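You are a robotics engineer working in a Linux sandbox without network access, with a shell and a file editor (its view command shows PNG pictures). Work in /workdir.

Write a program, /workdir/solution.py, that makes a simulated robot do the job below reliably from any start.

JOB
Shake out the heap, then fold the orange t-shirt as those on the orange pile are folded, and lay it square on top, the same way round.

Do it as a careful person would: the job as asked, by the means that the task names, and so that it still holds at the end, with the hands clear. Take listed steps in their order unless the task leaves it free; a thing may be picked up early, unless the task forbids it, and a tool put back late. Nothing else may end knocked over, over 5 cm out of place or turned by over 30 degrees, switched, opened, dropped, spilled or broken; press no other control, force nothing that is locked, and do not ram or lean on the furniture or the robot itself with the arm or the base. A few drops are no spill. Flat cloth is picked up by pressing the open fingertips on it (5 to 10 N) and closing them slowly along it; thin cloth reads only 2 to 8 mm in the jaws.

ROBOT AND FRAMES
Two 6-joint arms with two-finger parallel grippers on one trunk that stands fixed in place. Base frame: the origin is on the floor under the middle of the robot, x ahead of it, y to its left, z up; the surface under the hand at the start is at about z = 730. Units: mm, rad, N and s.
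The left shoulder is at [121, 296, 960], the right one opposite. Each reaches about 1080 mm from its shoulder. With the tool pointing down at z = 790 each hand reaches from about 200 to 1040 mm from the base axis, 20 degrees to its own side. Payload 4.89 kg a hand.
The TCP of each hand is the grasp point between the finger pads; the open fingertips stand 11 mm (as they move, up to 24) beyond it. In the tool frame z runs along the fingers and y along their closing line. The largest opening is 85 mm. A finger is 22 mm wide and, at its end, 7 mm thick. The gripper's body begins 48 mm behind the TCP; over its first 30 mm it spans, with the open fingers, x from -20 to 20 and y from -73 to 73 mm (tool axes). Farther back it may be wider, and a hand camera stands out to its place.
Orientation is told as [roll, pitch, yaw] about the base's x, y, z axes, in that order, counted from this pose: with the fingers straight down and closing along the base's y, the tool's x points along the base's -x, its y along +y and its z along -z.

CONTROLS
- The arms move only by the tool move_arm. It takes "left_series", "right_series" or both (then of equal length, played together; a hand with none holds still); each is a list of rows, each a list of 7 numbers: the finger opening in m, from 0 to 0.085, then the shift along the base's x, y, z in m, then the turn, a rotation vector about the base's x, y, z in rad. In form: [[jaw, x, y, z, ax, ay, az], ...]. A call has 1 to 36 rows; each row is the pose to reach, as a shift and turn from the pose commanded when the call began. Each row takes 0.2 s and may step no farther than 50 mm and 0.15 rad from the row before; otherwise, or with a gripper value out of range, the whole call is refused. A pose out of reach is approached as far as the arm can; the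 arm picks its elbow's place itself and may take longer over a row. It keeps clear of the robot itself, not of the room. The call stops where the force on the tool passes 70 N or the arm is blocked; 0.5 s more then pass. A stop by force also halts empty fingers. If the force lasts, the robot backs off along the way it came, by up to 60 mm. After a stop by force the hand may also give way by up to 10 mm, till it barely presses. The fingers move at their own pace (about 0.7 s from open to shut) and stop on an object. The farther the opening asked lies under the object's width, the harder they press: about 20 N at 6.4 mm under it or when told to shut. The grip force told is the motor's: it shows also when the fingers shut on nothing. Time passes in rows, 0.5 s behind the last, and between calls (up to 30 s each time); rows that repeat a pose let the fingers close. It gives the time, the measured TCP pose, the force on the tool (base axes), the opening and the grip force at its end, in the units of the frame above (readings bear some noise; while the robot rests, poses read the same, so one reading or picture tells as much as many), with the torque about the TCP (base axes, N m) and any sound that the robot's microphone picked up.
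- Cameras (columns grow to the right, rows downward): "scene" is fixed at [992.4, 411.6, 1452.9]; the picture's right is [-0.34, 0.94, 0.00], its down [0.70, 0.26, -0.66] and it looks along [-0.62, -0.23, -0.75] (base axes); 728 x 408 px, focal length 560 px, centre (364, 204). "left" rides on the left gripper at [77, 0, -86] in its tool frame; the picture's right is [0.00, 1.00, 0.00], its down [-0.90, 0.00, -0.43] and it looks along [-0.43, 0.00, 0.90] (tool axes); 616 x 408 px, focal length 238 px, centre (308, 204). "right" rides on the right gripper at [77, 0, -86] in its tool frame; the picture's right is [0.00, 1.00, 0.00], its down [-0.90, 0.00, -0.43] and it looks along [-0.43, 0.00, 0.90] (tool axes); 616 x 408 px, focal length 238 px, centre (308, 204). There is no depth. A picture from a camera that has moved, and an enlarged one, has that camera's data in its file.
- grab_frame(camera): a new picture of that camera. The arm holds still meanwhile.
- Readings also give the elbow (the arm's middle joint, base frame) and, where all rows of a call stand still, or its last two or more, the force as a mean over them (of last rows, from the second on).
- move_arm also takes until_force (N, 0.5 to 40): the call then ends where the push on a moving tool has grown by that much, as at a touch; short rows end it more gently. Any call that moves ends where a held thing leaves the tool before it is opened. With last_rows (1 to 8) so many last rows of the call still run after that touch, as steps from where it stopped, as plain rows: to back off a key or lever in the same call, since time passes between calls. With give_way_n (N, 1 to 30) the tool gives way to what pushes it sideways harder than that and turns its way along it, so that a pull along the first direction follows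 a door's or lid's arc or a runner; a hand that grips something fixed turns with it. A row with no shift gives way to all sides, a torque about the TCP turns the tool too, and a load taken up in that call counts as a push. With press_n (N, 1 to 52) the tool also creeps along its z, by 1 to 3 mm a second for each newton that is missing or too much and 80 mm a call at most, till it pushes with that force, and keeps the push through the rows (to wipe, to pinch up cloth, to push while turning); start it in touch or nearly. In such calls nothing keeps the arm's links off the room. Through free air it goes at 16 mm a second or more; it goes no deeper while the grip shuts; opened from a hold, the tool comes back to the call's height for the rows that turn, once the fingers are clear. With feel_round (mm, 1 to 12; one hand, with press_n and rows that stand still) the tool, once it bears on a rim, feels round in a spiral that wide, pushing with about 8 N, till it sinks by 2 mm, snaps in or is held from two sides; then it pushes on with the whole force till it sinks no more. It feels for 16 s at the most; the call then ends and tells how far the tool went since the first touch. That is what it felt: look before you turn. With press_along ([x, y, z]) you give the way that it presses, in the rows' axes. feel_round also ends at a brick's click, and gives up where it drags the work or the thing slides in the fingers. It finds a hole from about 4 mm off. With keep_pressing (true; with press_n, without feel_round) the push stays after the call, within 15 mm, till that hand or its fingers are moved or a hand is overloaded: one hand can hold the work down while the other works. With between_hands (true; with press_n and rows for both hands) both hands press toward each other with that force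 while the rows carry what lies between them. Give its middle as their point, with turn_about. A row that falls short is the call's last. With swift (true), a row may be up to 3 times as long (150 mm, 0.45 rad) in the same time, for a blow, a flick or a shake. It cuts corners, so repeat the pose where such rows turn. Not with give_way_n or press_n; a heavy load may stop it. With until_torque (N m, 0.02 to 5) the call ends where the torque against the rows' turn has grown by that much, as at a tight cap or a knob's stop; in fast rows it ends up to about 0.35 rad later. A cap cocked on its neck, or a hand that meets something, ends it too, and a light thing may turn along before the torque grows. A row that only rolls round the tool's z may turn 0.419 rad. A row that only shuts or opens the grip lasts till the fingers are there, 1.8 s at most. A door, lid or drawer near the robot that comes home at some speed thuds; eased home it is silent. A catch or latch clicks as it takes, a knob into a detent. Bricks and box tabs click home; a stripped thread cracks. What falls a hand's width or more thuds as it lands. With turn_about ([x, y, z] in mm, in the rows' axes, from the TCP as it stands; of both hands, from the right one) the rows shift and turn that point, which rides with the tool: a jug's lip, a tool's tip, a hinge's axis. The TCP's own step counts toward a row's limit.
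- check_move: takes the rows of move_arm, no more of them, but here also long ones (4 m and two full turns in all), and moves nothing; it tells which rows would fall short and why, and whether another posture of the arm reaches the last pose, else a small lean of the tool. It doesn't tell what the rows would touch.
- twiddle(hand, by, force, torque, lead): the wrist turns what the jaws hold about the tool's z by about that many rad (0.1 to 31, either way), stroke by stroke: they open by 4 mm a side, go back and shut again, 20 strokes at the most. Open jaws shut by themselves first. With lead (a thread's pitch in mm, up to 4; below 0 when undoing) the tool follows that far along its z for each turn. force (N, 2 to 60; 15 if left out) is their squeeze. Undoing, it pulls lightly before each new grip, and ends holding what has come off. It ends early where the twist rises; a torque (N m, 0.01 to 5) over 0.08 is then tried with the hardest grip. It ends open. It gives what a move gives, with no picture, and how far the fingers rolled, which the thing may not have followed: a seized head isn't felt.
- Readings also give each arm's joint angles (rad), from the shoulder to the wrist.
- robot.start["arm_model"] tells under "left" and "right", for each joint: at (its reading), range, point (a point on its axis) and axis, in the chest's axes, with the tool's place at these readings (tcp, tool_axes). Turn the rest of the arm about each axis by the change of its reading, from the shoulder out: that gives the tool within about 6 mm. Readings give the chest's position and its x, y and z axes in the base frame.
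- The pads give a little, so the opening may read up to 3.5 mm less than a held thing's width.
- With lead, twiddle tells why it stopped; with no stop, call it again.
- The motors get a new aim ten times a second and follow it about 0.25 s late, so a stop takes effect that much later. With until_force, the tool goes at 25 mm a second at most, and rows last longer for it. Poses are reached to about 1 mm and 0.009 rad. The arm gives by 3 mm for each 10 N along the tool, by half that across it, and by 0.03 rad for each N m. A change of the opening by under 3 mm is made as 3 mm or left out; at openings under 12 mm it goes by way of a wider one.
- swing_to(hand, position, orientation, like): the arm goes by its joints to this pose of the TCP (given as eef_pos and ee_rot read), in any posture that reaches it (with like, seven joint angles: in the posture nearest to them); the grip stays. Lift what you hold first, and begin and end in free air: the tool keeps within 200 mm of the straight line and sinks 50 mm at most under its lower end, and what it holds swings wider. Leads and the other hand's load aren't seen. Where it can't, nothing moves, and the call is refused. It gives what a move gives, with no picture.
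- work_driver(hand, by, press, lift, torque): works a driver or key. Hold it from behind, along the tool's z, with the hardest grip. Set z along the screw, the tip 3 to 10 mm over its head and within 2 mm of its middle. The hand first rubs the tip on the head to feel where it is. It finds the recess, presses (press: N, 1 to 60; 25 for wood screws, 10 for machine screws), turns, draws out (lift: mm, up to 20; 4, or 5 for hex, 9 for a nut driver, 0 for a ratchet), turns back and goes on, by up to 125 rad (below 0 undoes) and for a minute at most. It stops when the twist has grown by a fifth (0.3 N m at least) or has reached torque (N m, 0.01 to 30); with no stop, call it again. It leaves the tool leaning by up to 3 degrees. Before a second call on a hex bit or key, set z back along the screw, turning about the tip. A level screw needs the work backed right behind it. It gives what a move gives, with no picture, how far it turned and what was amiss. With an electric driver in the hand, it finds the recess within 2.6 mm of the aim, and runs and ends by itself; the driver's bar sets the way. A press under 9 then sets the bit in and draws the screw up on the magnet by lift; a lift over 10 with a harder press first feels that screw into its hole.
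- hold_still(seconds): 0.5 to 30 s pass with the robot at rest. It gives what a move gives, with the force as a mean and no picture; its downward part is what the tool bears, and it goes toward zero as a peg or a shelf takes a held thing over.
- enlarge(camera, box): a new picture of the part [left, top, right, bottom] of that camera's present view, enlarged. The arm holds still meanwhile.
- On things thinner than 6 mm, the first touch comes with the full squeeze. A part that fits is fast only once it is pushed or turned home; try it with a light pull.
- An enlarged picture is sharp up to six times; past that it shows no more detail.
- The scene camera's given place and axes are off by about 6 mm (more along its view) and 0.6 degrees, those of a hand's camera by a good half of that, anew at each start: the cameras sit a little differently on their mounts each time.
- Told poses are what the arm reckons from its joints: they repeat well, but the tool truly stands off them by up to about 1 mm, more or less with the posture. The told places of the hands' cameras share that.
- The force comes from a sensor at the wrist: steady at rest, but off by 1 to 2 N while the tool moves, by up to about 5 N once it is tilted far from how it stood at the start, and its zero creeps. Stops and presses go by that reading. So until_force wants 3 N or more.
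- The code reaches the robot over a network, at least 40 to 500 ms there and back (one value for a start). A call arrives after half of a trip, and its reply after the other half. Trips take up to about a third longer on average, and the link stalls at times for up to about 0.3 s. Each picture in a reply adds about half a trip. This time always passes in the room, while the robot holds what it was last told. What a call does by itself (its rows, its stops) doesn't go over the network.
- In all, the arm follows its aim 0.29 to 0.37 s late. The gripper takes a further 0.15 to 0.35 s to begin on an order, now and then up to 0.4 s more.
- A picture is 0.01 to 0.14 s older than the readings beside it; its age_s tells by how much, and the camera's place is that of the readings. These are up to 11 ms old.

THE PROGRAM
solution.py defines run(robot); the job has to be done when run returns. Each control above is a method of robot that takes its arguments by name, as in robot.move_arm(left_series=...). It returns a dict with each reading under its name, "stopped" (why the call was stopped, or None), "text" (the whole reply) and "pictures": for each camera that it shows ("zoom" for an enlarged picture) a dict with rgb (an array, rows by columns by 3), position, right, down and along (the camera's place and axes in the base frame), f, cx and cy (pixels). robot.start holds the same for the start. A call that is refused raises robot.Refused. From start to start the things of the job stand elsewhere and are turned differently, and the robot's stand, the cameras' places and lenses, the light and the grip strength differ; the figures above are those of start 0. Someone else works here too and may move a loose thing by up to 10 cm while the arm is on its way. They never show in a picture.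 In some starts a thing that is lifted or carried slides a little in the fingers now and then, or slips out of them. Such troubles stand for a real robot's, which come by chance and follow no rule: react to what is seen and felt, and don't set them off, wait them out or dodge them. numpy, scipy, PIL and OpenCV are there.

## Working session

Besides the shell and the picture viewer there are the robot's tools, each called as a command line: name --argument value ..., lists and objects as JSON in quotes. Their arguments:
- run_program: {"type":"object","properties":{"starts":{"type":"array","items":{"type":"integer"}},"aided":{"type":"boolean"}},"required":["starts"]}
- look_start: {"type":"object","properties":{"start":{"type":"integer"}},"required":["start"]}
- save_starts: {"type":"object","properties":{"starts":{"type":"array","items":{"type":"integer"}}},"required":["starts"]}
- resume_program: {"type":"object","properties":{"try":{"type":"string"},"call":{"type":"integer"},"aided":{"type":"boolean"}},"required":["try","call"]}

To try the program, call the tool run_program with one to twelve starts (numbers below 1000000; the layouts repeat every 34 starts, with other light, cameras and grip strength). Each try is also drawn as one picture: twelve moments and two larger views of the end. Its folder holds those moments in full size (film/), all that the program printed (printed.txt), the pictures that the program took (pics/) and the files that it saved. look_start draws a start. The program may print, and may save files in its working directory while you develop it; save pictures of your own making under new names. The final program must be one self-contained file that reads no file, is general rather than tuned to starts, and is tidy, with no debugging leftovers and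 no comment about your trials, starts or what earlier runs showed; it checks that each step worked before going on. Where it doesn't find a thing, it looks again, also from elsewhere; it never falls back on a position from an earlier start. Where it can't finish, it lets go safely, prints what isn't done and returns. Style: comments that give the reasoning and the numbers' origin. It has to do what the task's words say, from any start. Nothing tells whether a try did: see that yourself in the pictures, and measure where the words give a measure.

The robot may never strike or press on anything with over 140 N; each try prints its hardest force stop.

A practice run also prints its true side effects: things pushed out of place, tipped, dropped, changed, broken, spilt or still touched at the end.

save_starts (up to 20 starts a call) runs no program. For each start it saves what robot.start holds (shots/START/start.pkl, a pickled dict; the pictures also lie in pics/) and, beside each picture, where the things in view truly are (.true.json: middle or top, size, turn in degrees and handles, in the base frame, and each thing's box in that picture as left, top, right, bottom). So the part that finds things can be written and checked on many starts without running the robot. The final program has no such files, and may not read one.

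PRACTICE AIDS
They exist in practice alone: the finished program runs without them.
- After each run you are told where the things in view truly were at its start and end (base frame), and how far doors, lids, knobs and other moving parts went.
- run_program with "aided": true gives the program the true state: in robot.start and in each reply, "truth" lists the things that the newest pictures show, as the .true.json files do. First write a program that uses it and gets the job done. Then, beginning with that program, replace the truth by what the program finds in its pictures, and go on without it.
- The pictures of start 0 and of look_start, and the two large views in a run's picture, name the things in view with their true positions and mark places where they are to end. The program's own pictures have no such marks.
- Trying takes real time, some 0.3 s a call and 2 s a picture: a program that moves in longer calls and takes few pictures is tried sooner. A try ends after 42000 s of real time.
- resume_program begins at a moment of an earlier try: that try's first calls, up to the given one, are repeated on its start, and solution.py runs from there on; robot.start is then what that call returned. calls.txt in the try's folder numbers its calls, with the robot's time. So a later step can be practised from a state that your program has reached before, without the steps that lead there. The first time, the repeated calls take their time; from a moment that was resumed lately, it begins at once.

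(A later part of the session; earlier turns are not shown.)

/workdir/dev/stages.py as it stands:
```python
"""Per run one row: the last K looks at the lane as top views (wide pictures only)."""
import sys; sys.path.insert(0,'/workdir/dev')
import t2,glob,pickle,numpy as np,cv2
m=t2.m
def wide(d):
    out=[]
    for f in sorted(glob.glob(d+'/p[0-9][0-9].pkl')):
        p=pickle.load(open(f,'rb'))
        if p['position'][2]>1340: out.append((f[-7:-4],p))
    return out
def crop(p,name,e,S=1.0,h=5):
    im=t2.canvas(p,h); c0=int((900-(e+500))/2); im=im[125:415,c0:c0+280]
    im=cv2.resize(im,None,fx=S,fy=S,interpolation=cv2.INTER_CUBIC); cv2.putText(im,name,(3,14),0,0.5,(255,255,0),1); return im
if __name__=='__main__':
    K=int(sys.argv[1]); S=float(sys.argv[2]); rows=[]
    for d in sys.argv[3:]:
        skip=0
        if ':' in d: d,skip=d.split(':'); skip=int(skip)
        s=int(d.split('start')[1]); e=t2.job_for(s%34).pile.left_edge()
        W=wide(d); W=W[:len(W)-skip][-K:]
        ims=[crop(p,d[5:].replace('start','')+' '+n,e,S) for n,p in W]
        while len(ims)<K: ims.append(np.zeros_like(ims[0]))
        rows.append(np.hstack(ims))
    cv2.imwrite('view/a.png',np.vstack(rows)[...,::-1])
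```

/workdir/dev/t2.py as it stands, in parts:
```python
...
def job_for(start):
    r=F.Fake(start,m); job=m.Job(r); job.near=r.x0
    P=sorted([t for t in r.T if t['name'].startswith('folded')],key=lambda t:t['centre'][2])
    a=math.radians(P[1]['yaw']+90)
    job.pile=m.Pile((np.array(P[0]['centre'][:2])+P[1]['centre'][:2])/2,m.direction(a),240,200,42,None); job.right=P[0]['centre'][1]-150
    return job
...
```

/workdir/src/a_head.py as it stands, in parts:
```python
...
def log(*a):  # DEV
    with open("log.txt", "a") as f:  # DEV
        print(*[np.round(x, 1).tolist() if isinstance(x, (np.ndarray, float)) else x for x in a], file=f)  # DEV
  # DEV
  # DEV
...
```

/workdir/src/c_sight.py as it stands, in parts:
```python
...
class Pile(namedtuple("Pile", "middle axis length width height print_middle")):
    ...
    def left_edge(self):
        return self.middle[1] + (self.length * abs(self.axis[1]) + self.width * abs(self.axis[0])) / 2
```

View /workdir/view/a.png

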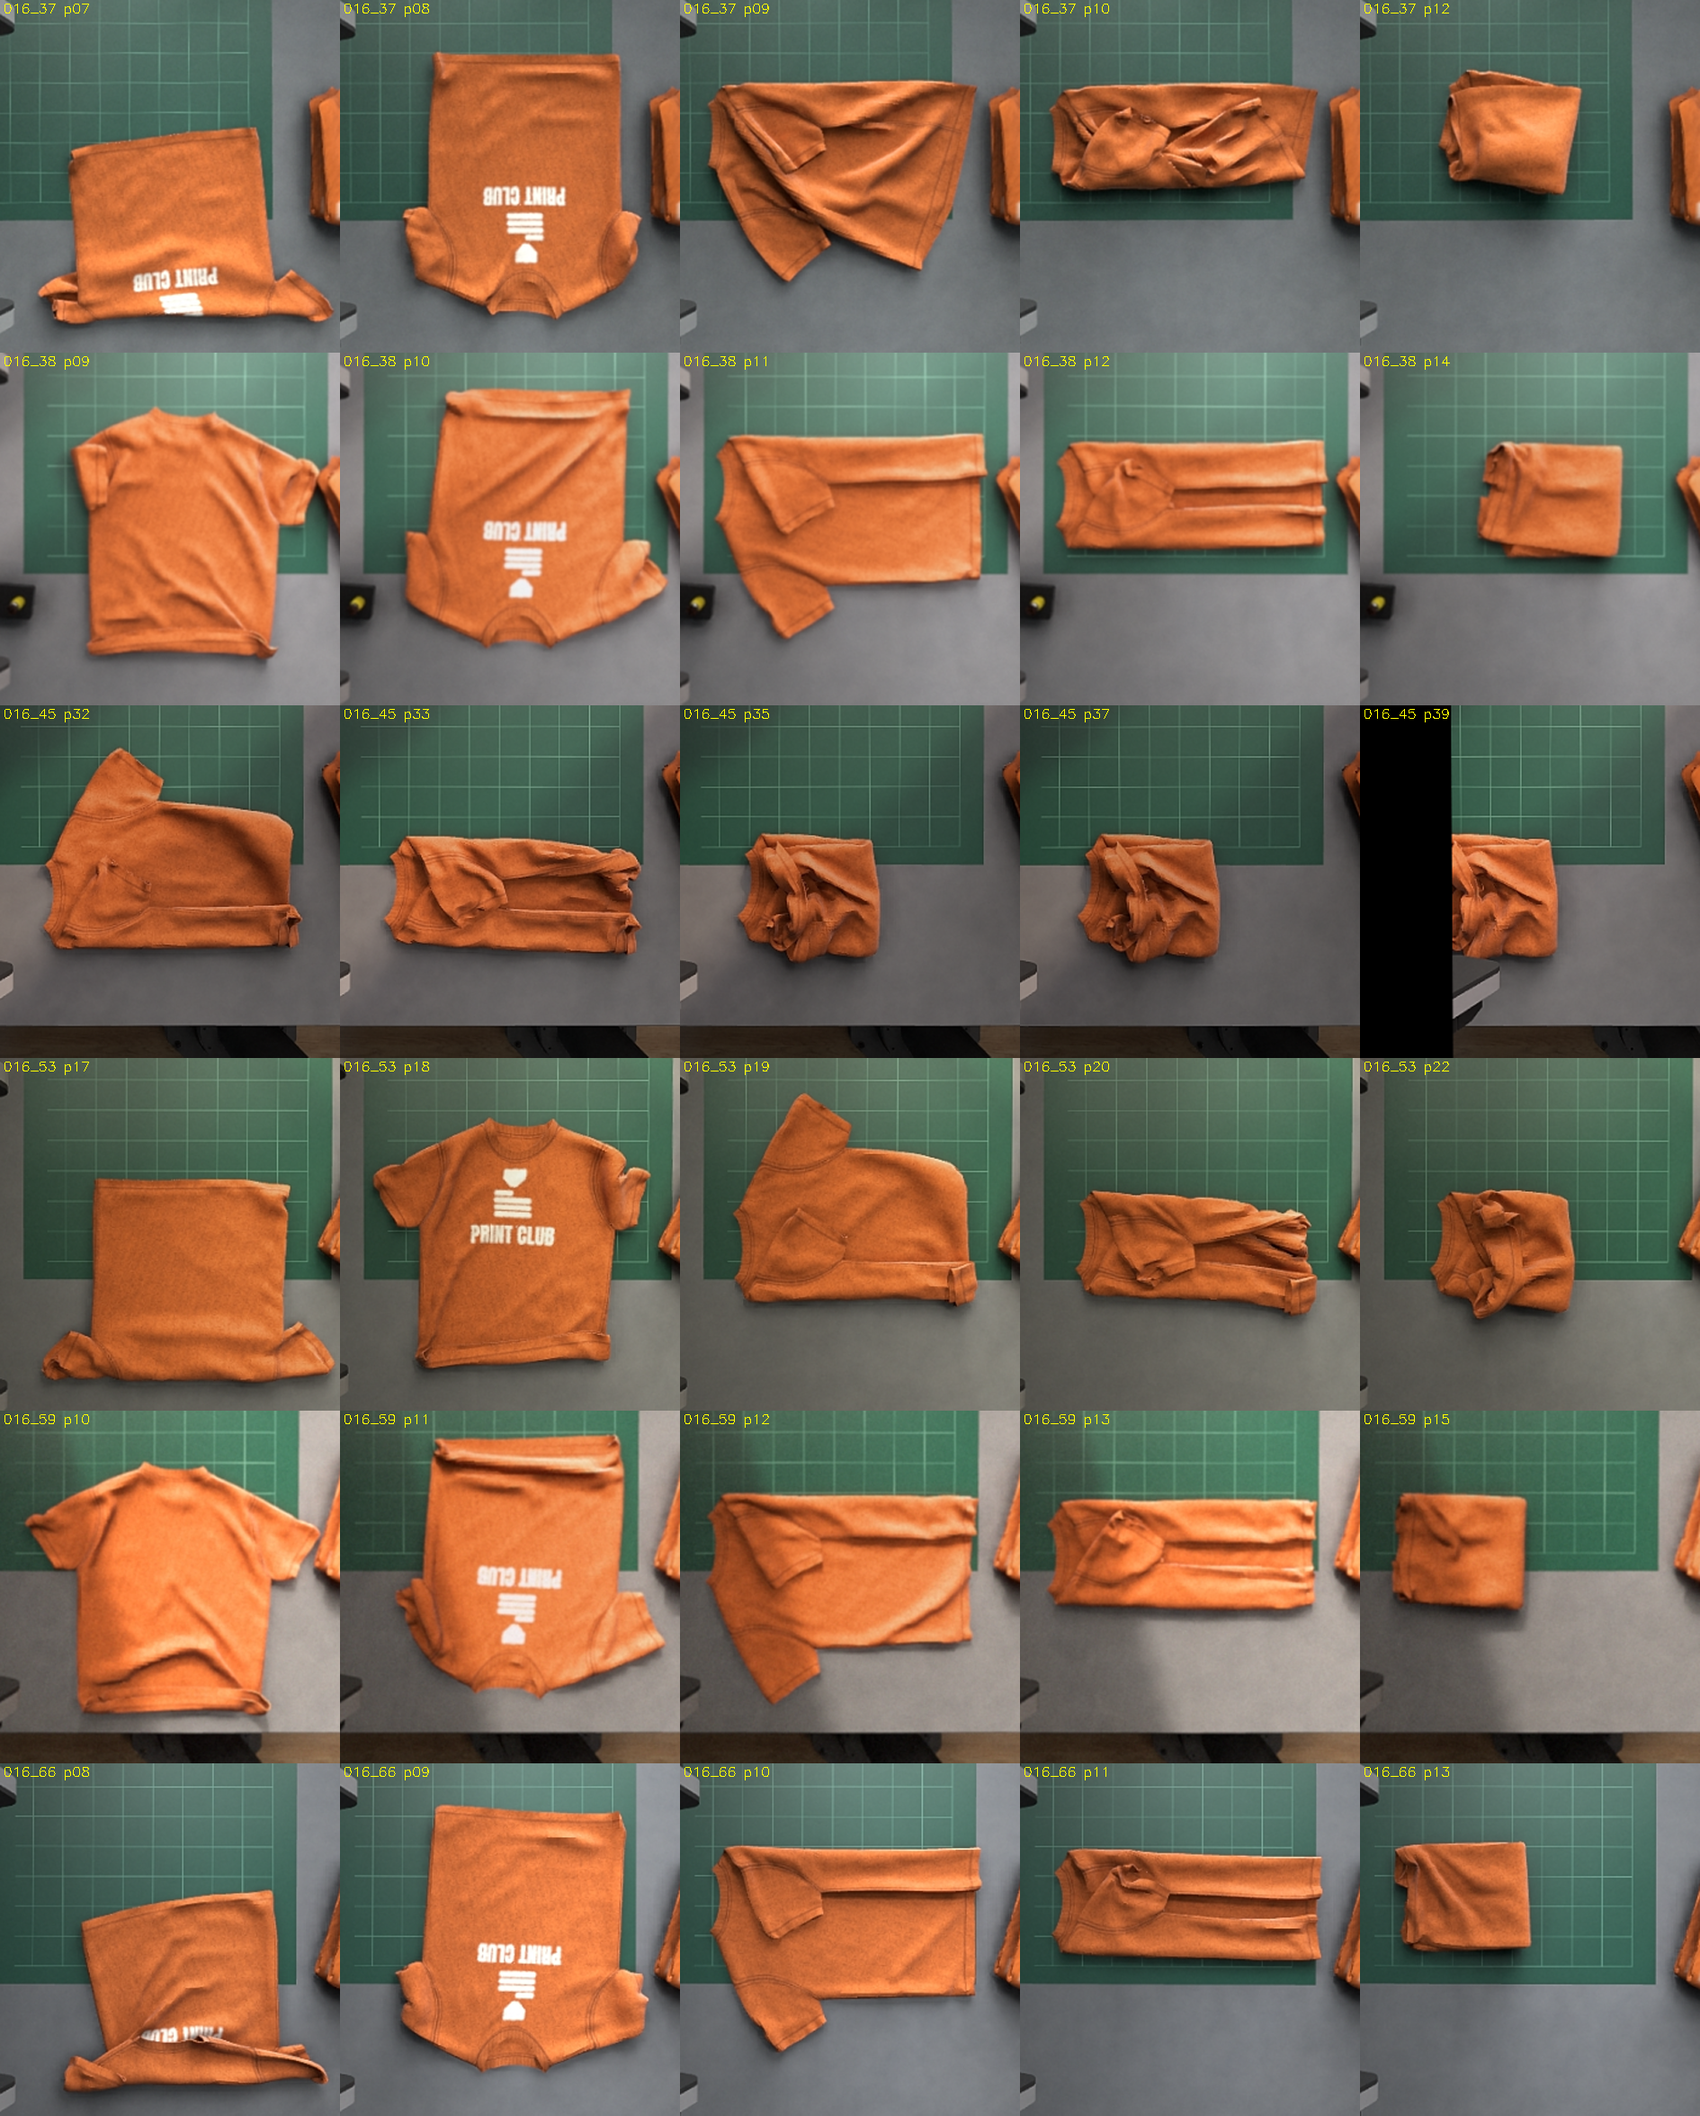

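```bash
cd /workdir; cat > dev/op.py <<'EOF'
import sys,re
for d in sys.argv[1:]:
    print('==',d); cur=''
    for l in open(d+'/log.txt'):
        w=l.split()
        if not w: continue
        if w[0] in('ONE','TWO','HEM','CREASE','SIDE','HALF','PACK','ROUND','SETBACK','SHORT','FINAL'):
            if cur: print(cur)
            cur='%-7s'%w[0]+(' '.join(w[1:])[:110] if w[0] in('ROUND','SETBACK','SHORT','FINAL') else '')
        elif w[0]=='call' and cur:
            o=re.findall(r'([lr]) \[[^]]*, ([\d.]+)\] o=([\d.]+)',l)
            if o and all(float(x[2])<25 for x in o): cur+=' #%s('%w[1]+' '.join('%s%s'%(x[0],x[2]) for x in o)+' z%d'%(float(o[0][1])-730)+')'
    print(cur)
EOF
python3 dev/op.py runs/016_*
```

```text
== runs/016_start37
ONE     #15(l2.0 z4)
TWO     #21(l3.2 r2.4 z4) #22(l3.2 r2.4 z382) #23(r2.4 z381) #24(l3.2 r2.4 z371) #25(l3.2 r2.4 z10)
HEM     #30(l2.4 r2.4 z3) #31(l2.4 r2.4 z459) #32(l2.4 r2.4 z10)
CREASE  #37(l3.6 r2.0 z2) #38(l3.2 r2.0 z362) #39(l3.2 r2.0 z10)
SIDE    #44(r2.8 l2.4 z2) #45(l2.4 r2.8 z10)
HALF    #50(l3.2 r2.0 z4) #51(l3.2 r2.0 z21)
PACK    #58(l3.2 r4.0 z7) #59(l3.2 r3.2 z303) #60(l3.2 r3.6 z56)
FINAL  overhang far, near, left, right [21.0, 19.0, 5.0, 23.0] print shift 9.3 10.4 5596
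== runs/016_start38
ONE     #15(l2.9 z6)
TWO     #21(l3.6 r2.5 z5) #22(l3.6 r2.2 z382) #23(r2.2 z381) #24(l3.6 r2.2 z372) #25(l3.6 r2.2 z10)
TWO     #30(l3.2 r2.5 z4) #31(l2.9 r2.5 z382) #32(r2.5 z382) #33(l2.9 r2.5 z372) #34(l2.9 r2.5 z11)
HEM     #39(l2.5 r3.2 z3) #40(l2.5 r2.9 z460) #41(l2.5 r2.9 z11)
HEM     #46(l3.2 r3.2 z4) #47(l3.2 r3.2 z460) #48(l3.2 r3.2 z11)
CREASE  #53(l3.2 r2.9 z3) #54(l3.2 r2.5 z363) #55(l3.2 r2.5 z11)
SIDE    #60(r3.2 l2.2 z2) #61(l2.2 r3.2 z10)
HALF    #66(l3.6 r5.0 z6) #67(l3.6 r5.0 z21)
PACK    #74(l5.0 r3.2 z12) #75(l4.0 r3.2 z323) #76(l4.3 r3.2 z58)
FINAL  overhang far, near, left, right [-3.6, 11.3, 28.7, 32.8] print shift -2.9 3.9 6456
ROUND  the shirt does not lie square on the pile
SETBACKTraceback (most recent call last):
== runs/016_start45
ONE     #15(l3.1 z6)
TWO     #25(l4.1 r2.7 z5) #26(l3.7 r2.7 z382) #27(r2.7 z382) #28(l3.7 r2.7 z371) #29(l3.7 r2.7 z10)
TWO     #34(l3.1 r2.4 z4) #35(l3.1 r2.4 z383) #36(r2.4 z381) #37(l3.1 r2.4 z372) #38(l3.1 r2.4 z11)
HEM     #43(l3.7 r2.4 z2) #44(l3.7 r2.4 z460) #45(l3.1 r2.4 z10)
HEM     #62(l4.1 r4.4 z3) #63(l3.7 r4.4 z460) #64(l3.7 r4.4 z11)
HEM     #69(l4.1 r3.7 z3) #70(l3.7 r3.1 z458) #71(l3.7 r3.1 z9)
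CREASE  #76(l3.1 r4.4 z2) #77(l3.1 r3.7 z363) #78(l3.1 r4.4 z11)
ROUND  the first fold is not straight
ONE     #98(l2.0 z4)
TWO     #104(l2.7 r2.7 z3) #105(l2.7 r2.4 z382) #106(r2.4 z381) #107(l2.7 r2.4 z372) #108(l2.7 r2.4 z10)
TWO     #113(l2.7 r2.7 z2) #114(l2.7 r2.4 z381) #115(r2.7 z382) #116(l2.7 r2.7 z371) #117(l2.7 r2.7 z9)
HEM     #122(l2.7 r3.1 z3) #123(l2.7 r3.1 z459) #124(l2.7 r3.1 z10)
CREASE  #129(l3.1 r4.8 z3) #130(l3.1 r2.4 z362) #131(l2.7 r2.4 z10)
SIDE    #136(r5.1 l2.4 z5) #137(l2.4 r4.8 z9)
HALF    #142(l2.7 r2.7 z9) #143(l2.7 r2.7 z23)
PACK    #158(l4.4 r4.1 z8) #159(l2.0 r3.7 z291) #160(l2.0 r3.7 z55)
FINAL  overhang far, near, left, right [25.7, 5.5, 26.6, 28.7] print shift 46.8 9.0 6112
ROUND  the shirt does not lie square on the pile
SETBACKTraceback (most recent call last):
== runs/016_start53
ONE     #15(l1.6 z5)
TWO     #21(l3.7 r2.5 z4) #22(l3.7 r2.5 z382) #23(r2.5 z381) #24(l3.7 r2.5 z373) #25(l3.1 r2.5 z10)
TWO     #30(l2.8 r2.5 z2) #31(l2.5 r2.5 z383) #32(r2.5 z381) #33(l2.5 r2.5 z373) #34(l2.5 r2.5 z11)
HEM     #39(l2.8 r2.8 z2) #40(l2.8 r2.8 z459) #41(l2.8 r2.8 z10)
HEM     #46(l3.1 r2.5 z4) #47(l2.8 r2.5 z460) #48(l2.8 r2.5 z11)
CREASE  #53(l2.8 r3.1 z2) #54(l2.8 r2.8 z364) #55(l2.8 r2.8 z12)
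SIDE    #60(r2.5 l1.9 z3) #61(l1.9 r2.5 z10)
HALF    #66(l3.1 r1.9 z5) #67(l3.1 r1.9 z22)
PACK    #74(l0.0 r1.6 z5) #76(l0.0 z15) #78(l0.0 z19)
ROUND  the fingers shut on nothing
ONE     #86(l1.9 z4)
TWO     #92(l2.8 r1.9 z3) #93(l2.8 r1.9 z383) #94(r1.9 z382) #95(l2.8 r1.9 z372) #96(l2.8 r1.9 z10)
HEM     #101(l3.1 r2.5 z2) #102(l3.1 r2.5 z459) #103(l3.1 r2.5 z10)
CREASE  #108(l2.5 r5.3 z2) #109(l2.5 r4.3 z363) #110(l2.5 r4.7 z10)
SIDE    #115(r3.1 l2.8 z6) #116(l2.8 r3.1 z10)
HALF    #121(l2.5 r2.8 z7) #122(l2.5 r2.8 z22)
PACK    #129(l1.9 r4.0 z9) #130(l1.9 r3.1 z323) #131(l1.9 r3.7 z55)
FINAL  overhang far, near, left, right [13.9, 6.7, 31.6, 25.5] print shift 30.2 3.7 6728
ROUND  the shirt does not lie square on the pile
SETBACKTraceback (most recent call last):
== runs/016_start59
ONE     #15(l3.6 z5)
ONE     #21(l3.6 z4)
TWO     #27(l4.0 r2.8 z3) #28(l3.6 r2.8 z382) #29(r2.8 z381) #30(l3.6 r2.8 z371) #31(l3.6 r2.8 z10)
TWO     #36(l3.2 r2.4 z4) #37(l2.8 r2.4 z382) #38(r2.4 z381) #39(l2.8 r2.4 z372) #40(l2.8 r2.4 z10)
HEM     #45(l2.4 r2.8 z2) #46(l2.4 r2.8 z459) #47(l2.4 r2.8 z9)
HEM     #52(l3.2 r2.4 z3) #53(l3.2 r2.4 z459) #54(l3.2 r2.4 z11)
CREASE  #59(l3.2 r4.4 z2) #60(l3.2 r2.4 z363) #61(l3.2 r2.4 z10)
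SIDE    #66(r2.8 l2.4 z2) #67(l2.4 r2.4 z10)
HALF    #72(l3.2 r2.4 z4) #73(l2.8 r2.4 z20)
PACK    #80(l5.6 r4.8 z11) #81(l4.4 r4.0 z303) #82(l4.8 r4.0 z54)
FINAL  overhang far, near, left, right [-1.2, 11.3, 10.3, 14.4] print shift 3.3 -4.6 6656
== runs/016_start66
ONE     #15(l2.9 z5)
TWO     #21(l3.1 r1.9 z5) #22(l3.1 r1.9 z381) #23(r1.9 z382) #24(l3.1 r1.9 z372) #25(l3.1 r1.9 z10)
TWO     #30(l3.1 r2.4 z4) #31(l3.1 r2.4 z383) #32(r2.4 z381) #33(l3.1 r2.4 z374) #34(l3.1 r2.4 z11)
HEM     #39(l3.1 r2.4 z2) #40(l3.1 r2.4 z458) #41(l3.1 r2.4 z11)
CREASE  #46(l4.1 r2.9 z3) #47(l4.1 r2.4 z362) #48(l4.1 r2.4 z10)
SIDE    #53(r2.4 l1.9 z3) #54(l1.9 r2.4 z9)
HALF    #59(l3.1 r1.9 z5) #60(l3.1 r1.9 z21)
PACK    #67(l5.5 r6.0 z11) #68(l5.3 r5.5 z307) #69(l5.3 r5.5 z57)
FINAL  overhang far, near, left, right [-0.6, 10.2, 17.1, 14.4] print shift 6.4 0.7 5196
```

```bash
cd /workdir; grep -n -A9 '^PACK' runs/016_start53/log.txt | head -14 | cut -c1-170; grep -A7 '^HALF' runs/016_start53/log.txt | head -8 | cut -c1-170;  grep -A7 '^HALF' runs/016_start38/log.txt | cut -c1-170; python3 - <<'EOF'
import sys; sys.path.insert(0,'dev')
import stages as S, numpy as np, cv2, pickle, t2
rows=[]
for d,names in (('016_start53',['p10','p11','p12','p14','p15']),('016_start45',None)):
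    s=int(d.split('start')[1]); e=t2.job_for(s%34).pile.left_edge(); W=dict(S.wide('runs/'+d)); print(list(W))
    names=names or ['p10','p11','p18','p19','p20']
    rows.append(np.hstack([S.crop(W[n],d+' '+n,e,1.35) if n in W else np.zeros((392,378,3),np.uint8) for n in names]))
cv2.imwrite('view/a.png',np.vstack(rows)[...,::-1])
EOF
grep -v '^  call' runs/016_start45/log.txt | cut -c1-60 | sed -n 8,48p
```

```text
103:PACK 223.6 196.6 0.9
104-  call 73 t=218.7 dt=3.8 real 15  l [696.0, 271.0, 754.0] o=43.7 r [538.0, 286.0, 754.0] o=44.0
105-  call 74 t=223.7 dt=5.0 real 97  l [694.0, 271.0, 735.0] o=0.0 r [542.0, 286.0, 737.0] o=1.6
106-  call 75 t=226.2 dt=2.5 real 49  l [696.0, 271.0, 756.0] o=53.9
107-  call 76 t=229.2 dt=3.0 real 66  l [695.0, 270.0, 745.0] o=0.0
108-  call 77 t=231.7 dt=2.5 real 55  l [696.0, 271.0, 757.0] o=63.5
109-  call 78 t=235.1 dt=3.4 real 72  l [695.0, 271.0, 749.0] o=0.0
110-ROUND the fingers shut on nothing
111-  call 79 t=237.4 dt=2.3 real 44  l [695.0, 271.0, 749.0] o=40.0
112-  call 80 t=238.6 dt=1.2 real 25  l [695.0, 271.0, 788.0] o=40.0 r [543.0, 285.0, 774.0] o=1.6
--
180:PACK 234.0 210.0 0.8
181-  call 128 t=394.1 dt=4.6 real 29  l [605.0, 367.0, 755.0] o=44.3 r [447.0, 365.0, 755.0] o=43.7
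182-  call 129 t=398.9 dt=4.8 real 106  l [603.0, 366.0, 739.0] o=1.9 r [450.0, 366.0, 742.0] o=4.0
HALF 442.0 194.0 0.9 {'left': array([681.92, 220.  ]), 'right': array([555., 230.])} {'left': (np.float64(0.0), np.float64(-0.20000000000000007)), 'right': (np.float64(0.
  call 65 t=196.7 dt=4.7 real 35  l [682.0, 220.0, 746.0] o=40.0 r [551.0, 230.0, 744.0] o=40.3
  call 66 t=199.7 dt=3.0 real 84  l [680.0, 220.0, 735.0] o=3.1 r [554.0, 231.0, 735.0] o=1.9
travel 396.6 pull 170
  call 67 t=205.4 dt=5.7 real 172  l [679.0, 447.0, 752.0] o=3.1 r [554.0, 457.0, 751.0] o=1.9
  call 68 t=208.0 dt=2.6 real 65  l [679.0, 471.0, 806.0] o=30.1 r [554.0, 481.0, 806.0] o=30.1
  call 69 t=211.7 dt=3.7 real 7  l [587.0, 80.0, 1135.0] o=85.2 r [350.0, -320.0, 976.0] o=40.9
picture 13 [([[627.0, 484.0, 737.0], [563.0, 415.0, 749.0], [663.0, 397.0, 748.0], [577.0, 378.0, 743.0]], [643.0, 479.0, 732.0], 0.26, 776.0)]
HALF 446.0 176.0 0.9 {'left': array([683., 210.]), 'right': array([547., 210.])} {'left': (np.float64(0.0), np.float64(-0.20000000000000007)), 'right': (np.float64(0.0), 
  call 65 t=159.1 dt=3.7 real 61  l [683.0, 210.0, 746.0] o=40.3 r [545.0, 210.0, 745.0] o=40.0
  call 66 t=162.2 dt=3.1 real 109  l [681.0, 209.0, 736.0] o=3.6 r [548.0, 210.0, 735.0] o=5.0
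travel 405.8 pull 160
  call 67 t=167.3 dt=5.1 real 193  l [680.0, 455.0, 751.0] o=3.6 r [547.0, 456.0, 751.0] o=5.0
  call 68 t=169.6 dt=2.3 real 80  l [680.0, 481.0, 807.0] o=30.2 r [547.0, 480.0, 805.0] o=29.9
  call 69 t=172.8 dt=3.2 real 9  l [588.0, 78.0, 1135.0] o=85.0 r [350.0, -320.0, 976.0] o=40.0
picture 13 [([[642.0, 495.0, 732.0], [602.0, 499.0, 732.0], [657.0, 375.0, 747.0], [533.0, 372.0, 737.0]], [602.0, 460.0, 731.0], 0.27, 771.0)]
['p01', 'p02', 'p03', 'p05', 'p06', 'p07', 'p08', 'p09', 'p10', 'p11', 'p12', 'p14', 'p15', 'p16', 'p17', 'p18', 'p19', 'p20', 'p22']
['p01', 'p02', 'p03', 'p05', 'p06', 'p08', 'p09', 'p10', 'p11', 'p13', 'p15', 'p17', 'p18', 'p19', 'p20', 'p22', 'p24', 'p26', 'p27', 'p28', 'p29', 'p30', 'p31', 'p32', 'p33', 'p35', 'p37', 'p39']
survey 319.0 -157.0 Pile(middle=array([680.82763672,  10.931
picture 5 [([[747.0, 350.0, 731.0], [741.0, 405.0, 732.0], [
look: area 24768.0 print 0 wall 648.0
ONE {'left': array([737.8713871, 508.0008271])}
picture 6 [([[534.0, 226.0, 732.0], [655.0, 243.0, 732.0], [
picture 7 [([[534.0, 226.0, 732.0], [655.0, 243.0, 732.0], [
pile? [681.5, 10.2] [0.9, 0.4] 222.4 180.5 90.0 [632.3, -7.6
picture 8 [([[534.0, 226.0, 732.0], [655.0, 243.0, 732.0], [
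look: area 61076.0 print 2632 wall 646.0
TWO [806.0, 540.0] [484.0, 200.0]
taut 461.0
picture 9 [([[426.0, 70.0, 746.0], [576.0, 287.0, 735.0], [3
look: area 74344.0 print 0 wall 646.0
TWO [576.0, 196.0] [366.0, 570.0]
taut 432.3
picture 10 [([[687.0, 216.0, 732.0], [592.0, 508.0, 732.0], 
look: area 95600.0 print 108 wall 646.0
hem [686.0, 218.0] [596.0, 516.0] collar [358.6, 265.5] misf
HEM
picture 11 [([[393.0, 220.0, 737.0], [379.0, 520.0, 750.0], 
picture 12 [([[393.0, 220.0, 737.0], [379.0, 520.0, 750.0], 
pile? [680.8, 10.5] [0.9, 0.4] 221.5 181.4 90.0 [632.3, -8.0
picture 13 [([[393.0, 220.0, 737.0], [379.0, 520.0, 750.0], 
picture 14 [([[393.0, 220.0, 737.0], [379.0, 520.0, 750.0], 
pile? [680.8, 11.1] [0.9, 0.4] 221.1 181.0 90.3 [632.0, -7.3
picture 15 [([[393.0, 220.0, 737.0], [379.0, 520.0, 750.0], 
picture 16 [([[393.0, 220.0, 737.0], [379.0, 520.0, 750.0], 
pile? [681.6, 10.2] [0.9, 0.4] 222.1 180.5 90.2 [632.9, -7.6
picture 17 [([[393.0, 220.0, 737.0], [379.0, 520.0, 750.0], 
look: area 116140.0 print 0 wall 656.6
hem [352.0, 514.0] [362.0, 292.0] collar [753.7, 409.6] misf
HEM
picture 18 [([[781.0, 200.0, 732.0], [802.0, 455.0, 753.0], 
look: area 106452.0 print 6160 wall 656.6
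hem [806.0, 180.0] [812.0, 448.0] collar [429.9, 334.0] misf
HEM
picture 19 [([[772.0, 235.0, 732.0], [785.0, 488.0, 740.0], 
look: area 120980.0 print 6188 wall 656.6
hem [804.0, 212.0] [786.0, 488.0] collar [393.1, 334.5] misf
CREASE {'left': array([431.23724472, 244.3224771 ]), 'right'
picture 20 [([[650.0, 166.0, 735.0], [479.0, 161.0, 750.0], 
```

View /workdir/view/a.png

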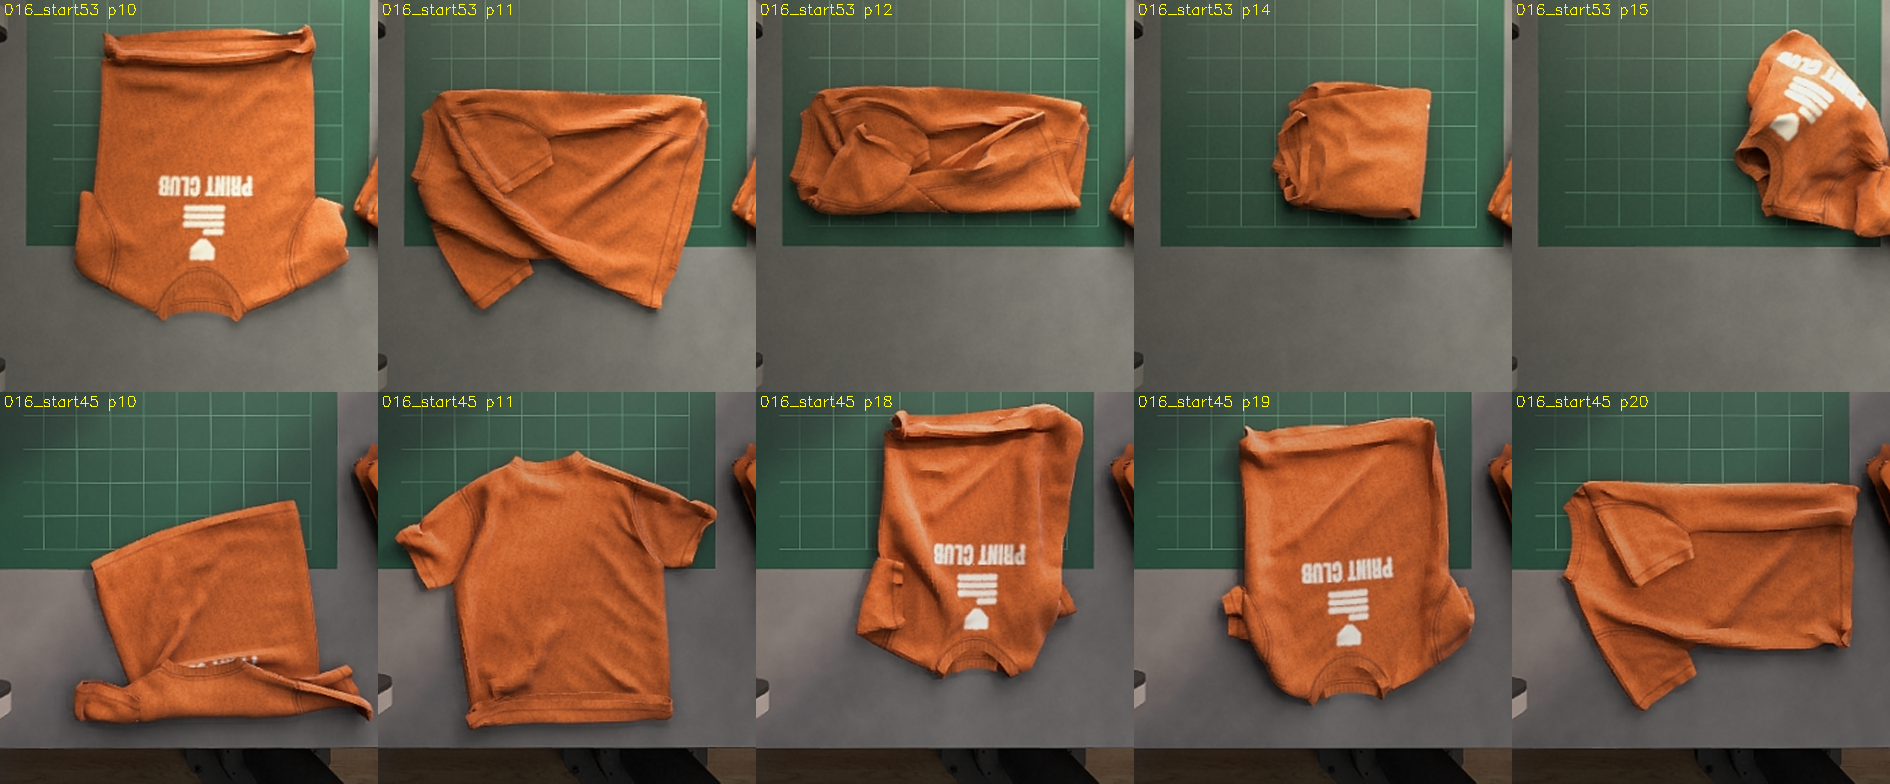

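```bash
cd /workdir; ls; ls dev runs; wc -l src/*.py; cat dev/build.sh
```

```text
__pycache__
dev
pics
runs
shots
solution.py
src
start0
view
dev:
base.py
build.sh
caps.py
caps2.py
common.py
e1.py
e2.py
e3.py
e4.py
e5.py
e6.py
e7.py
e8.py
fake.py
fake2.py
fake3.py
feas.py
fin.py
lay.py
leaf.py
lib.py
mk.sh
mont.py
op.py
sheet.py
stages.py
t1.py
t2.py
t3.py
t4.py
tile.py
tv.py
v1.py

runs:
003_start0
004_start1
004_start11
004_start12
004_start13
004_start17
004_start2
004_start25
004_start28
004_start32
004_start33
004_start6
004_start7
005_start0
005_start1
005_start10
005_start3
005_start5
005_start8
006_start0
006_start1
006_start10
006_start3
006_start8
006_start9
007_start0
008_start1
008_start10
008_start3
008_start9
009_start0
009_start10
009_start23
009_start25
009_start3
009_start9
010_start3
011_start9
012_start3
013_start3
014_start38
014_start40
014_start45
014_start46
014_start47
014_start51
014_start52
014_start53
014_start59
014_start62
014_start66
014_start67
015_start100
015_start101
015_start102
015_start103
015_start104
015_start105
015_start113
015_start38
015_start47
015_start59
015_start62
015_start67
016_start37
016_start38
016_start45
016_start53
016_start59
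016_start66
syn
   70 src/a_head.py
  272 src/b_arms.py
  153 src/c_sight.py
  497 src/d_job.py
  992 total
#!/bin/bash
cd /workdir
cat src/a_head.py src/b_arms.py src/c_sight.py src/d_job.py > solution.py
if [ "$1" = final ]; then grep -v '# DEV$' solution.py | sed -e :a -e '/^\n*$/{$d;N;ba' -e '}' > /tmp/s.py; cp /tmp/s.py solution.py; fi
python3 -m py_compile solution.py && wc -l solution.py
```

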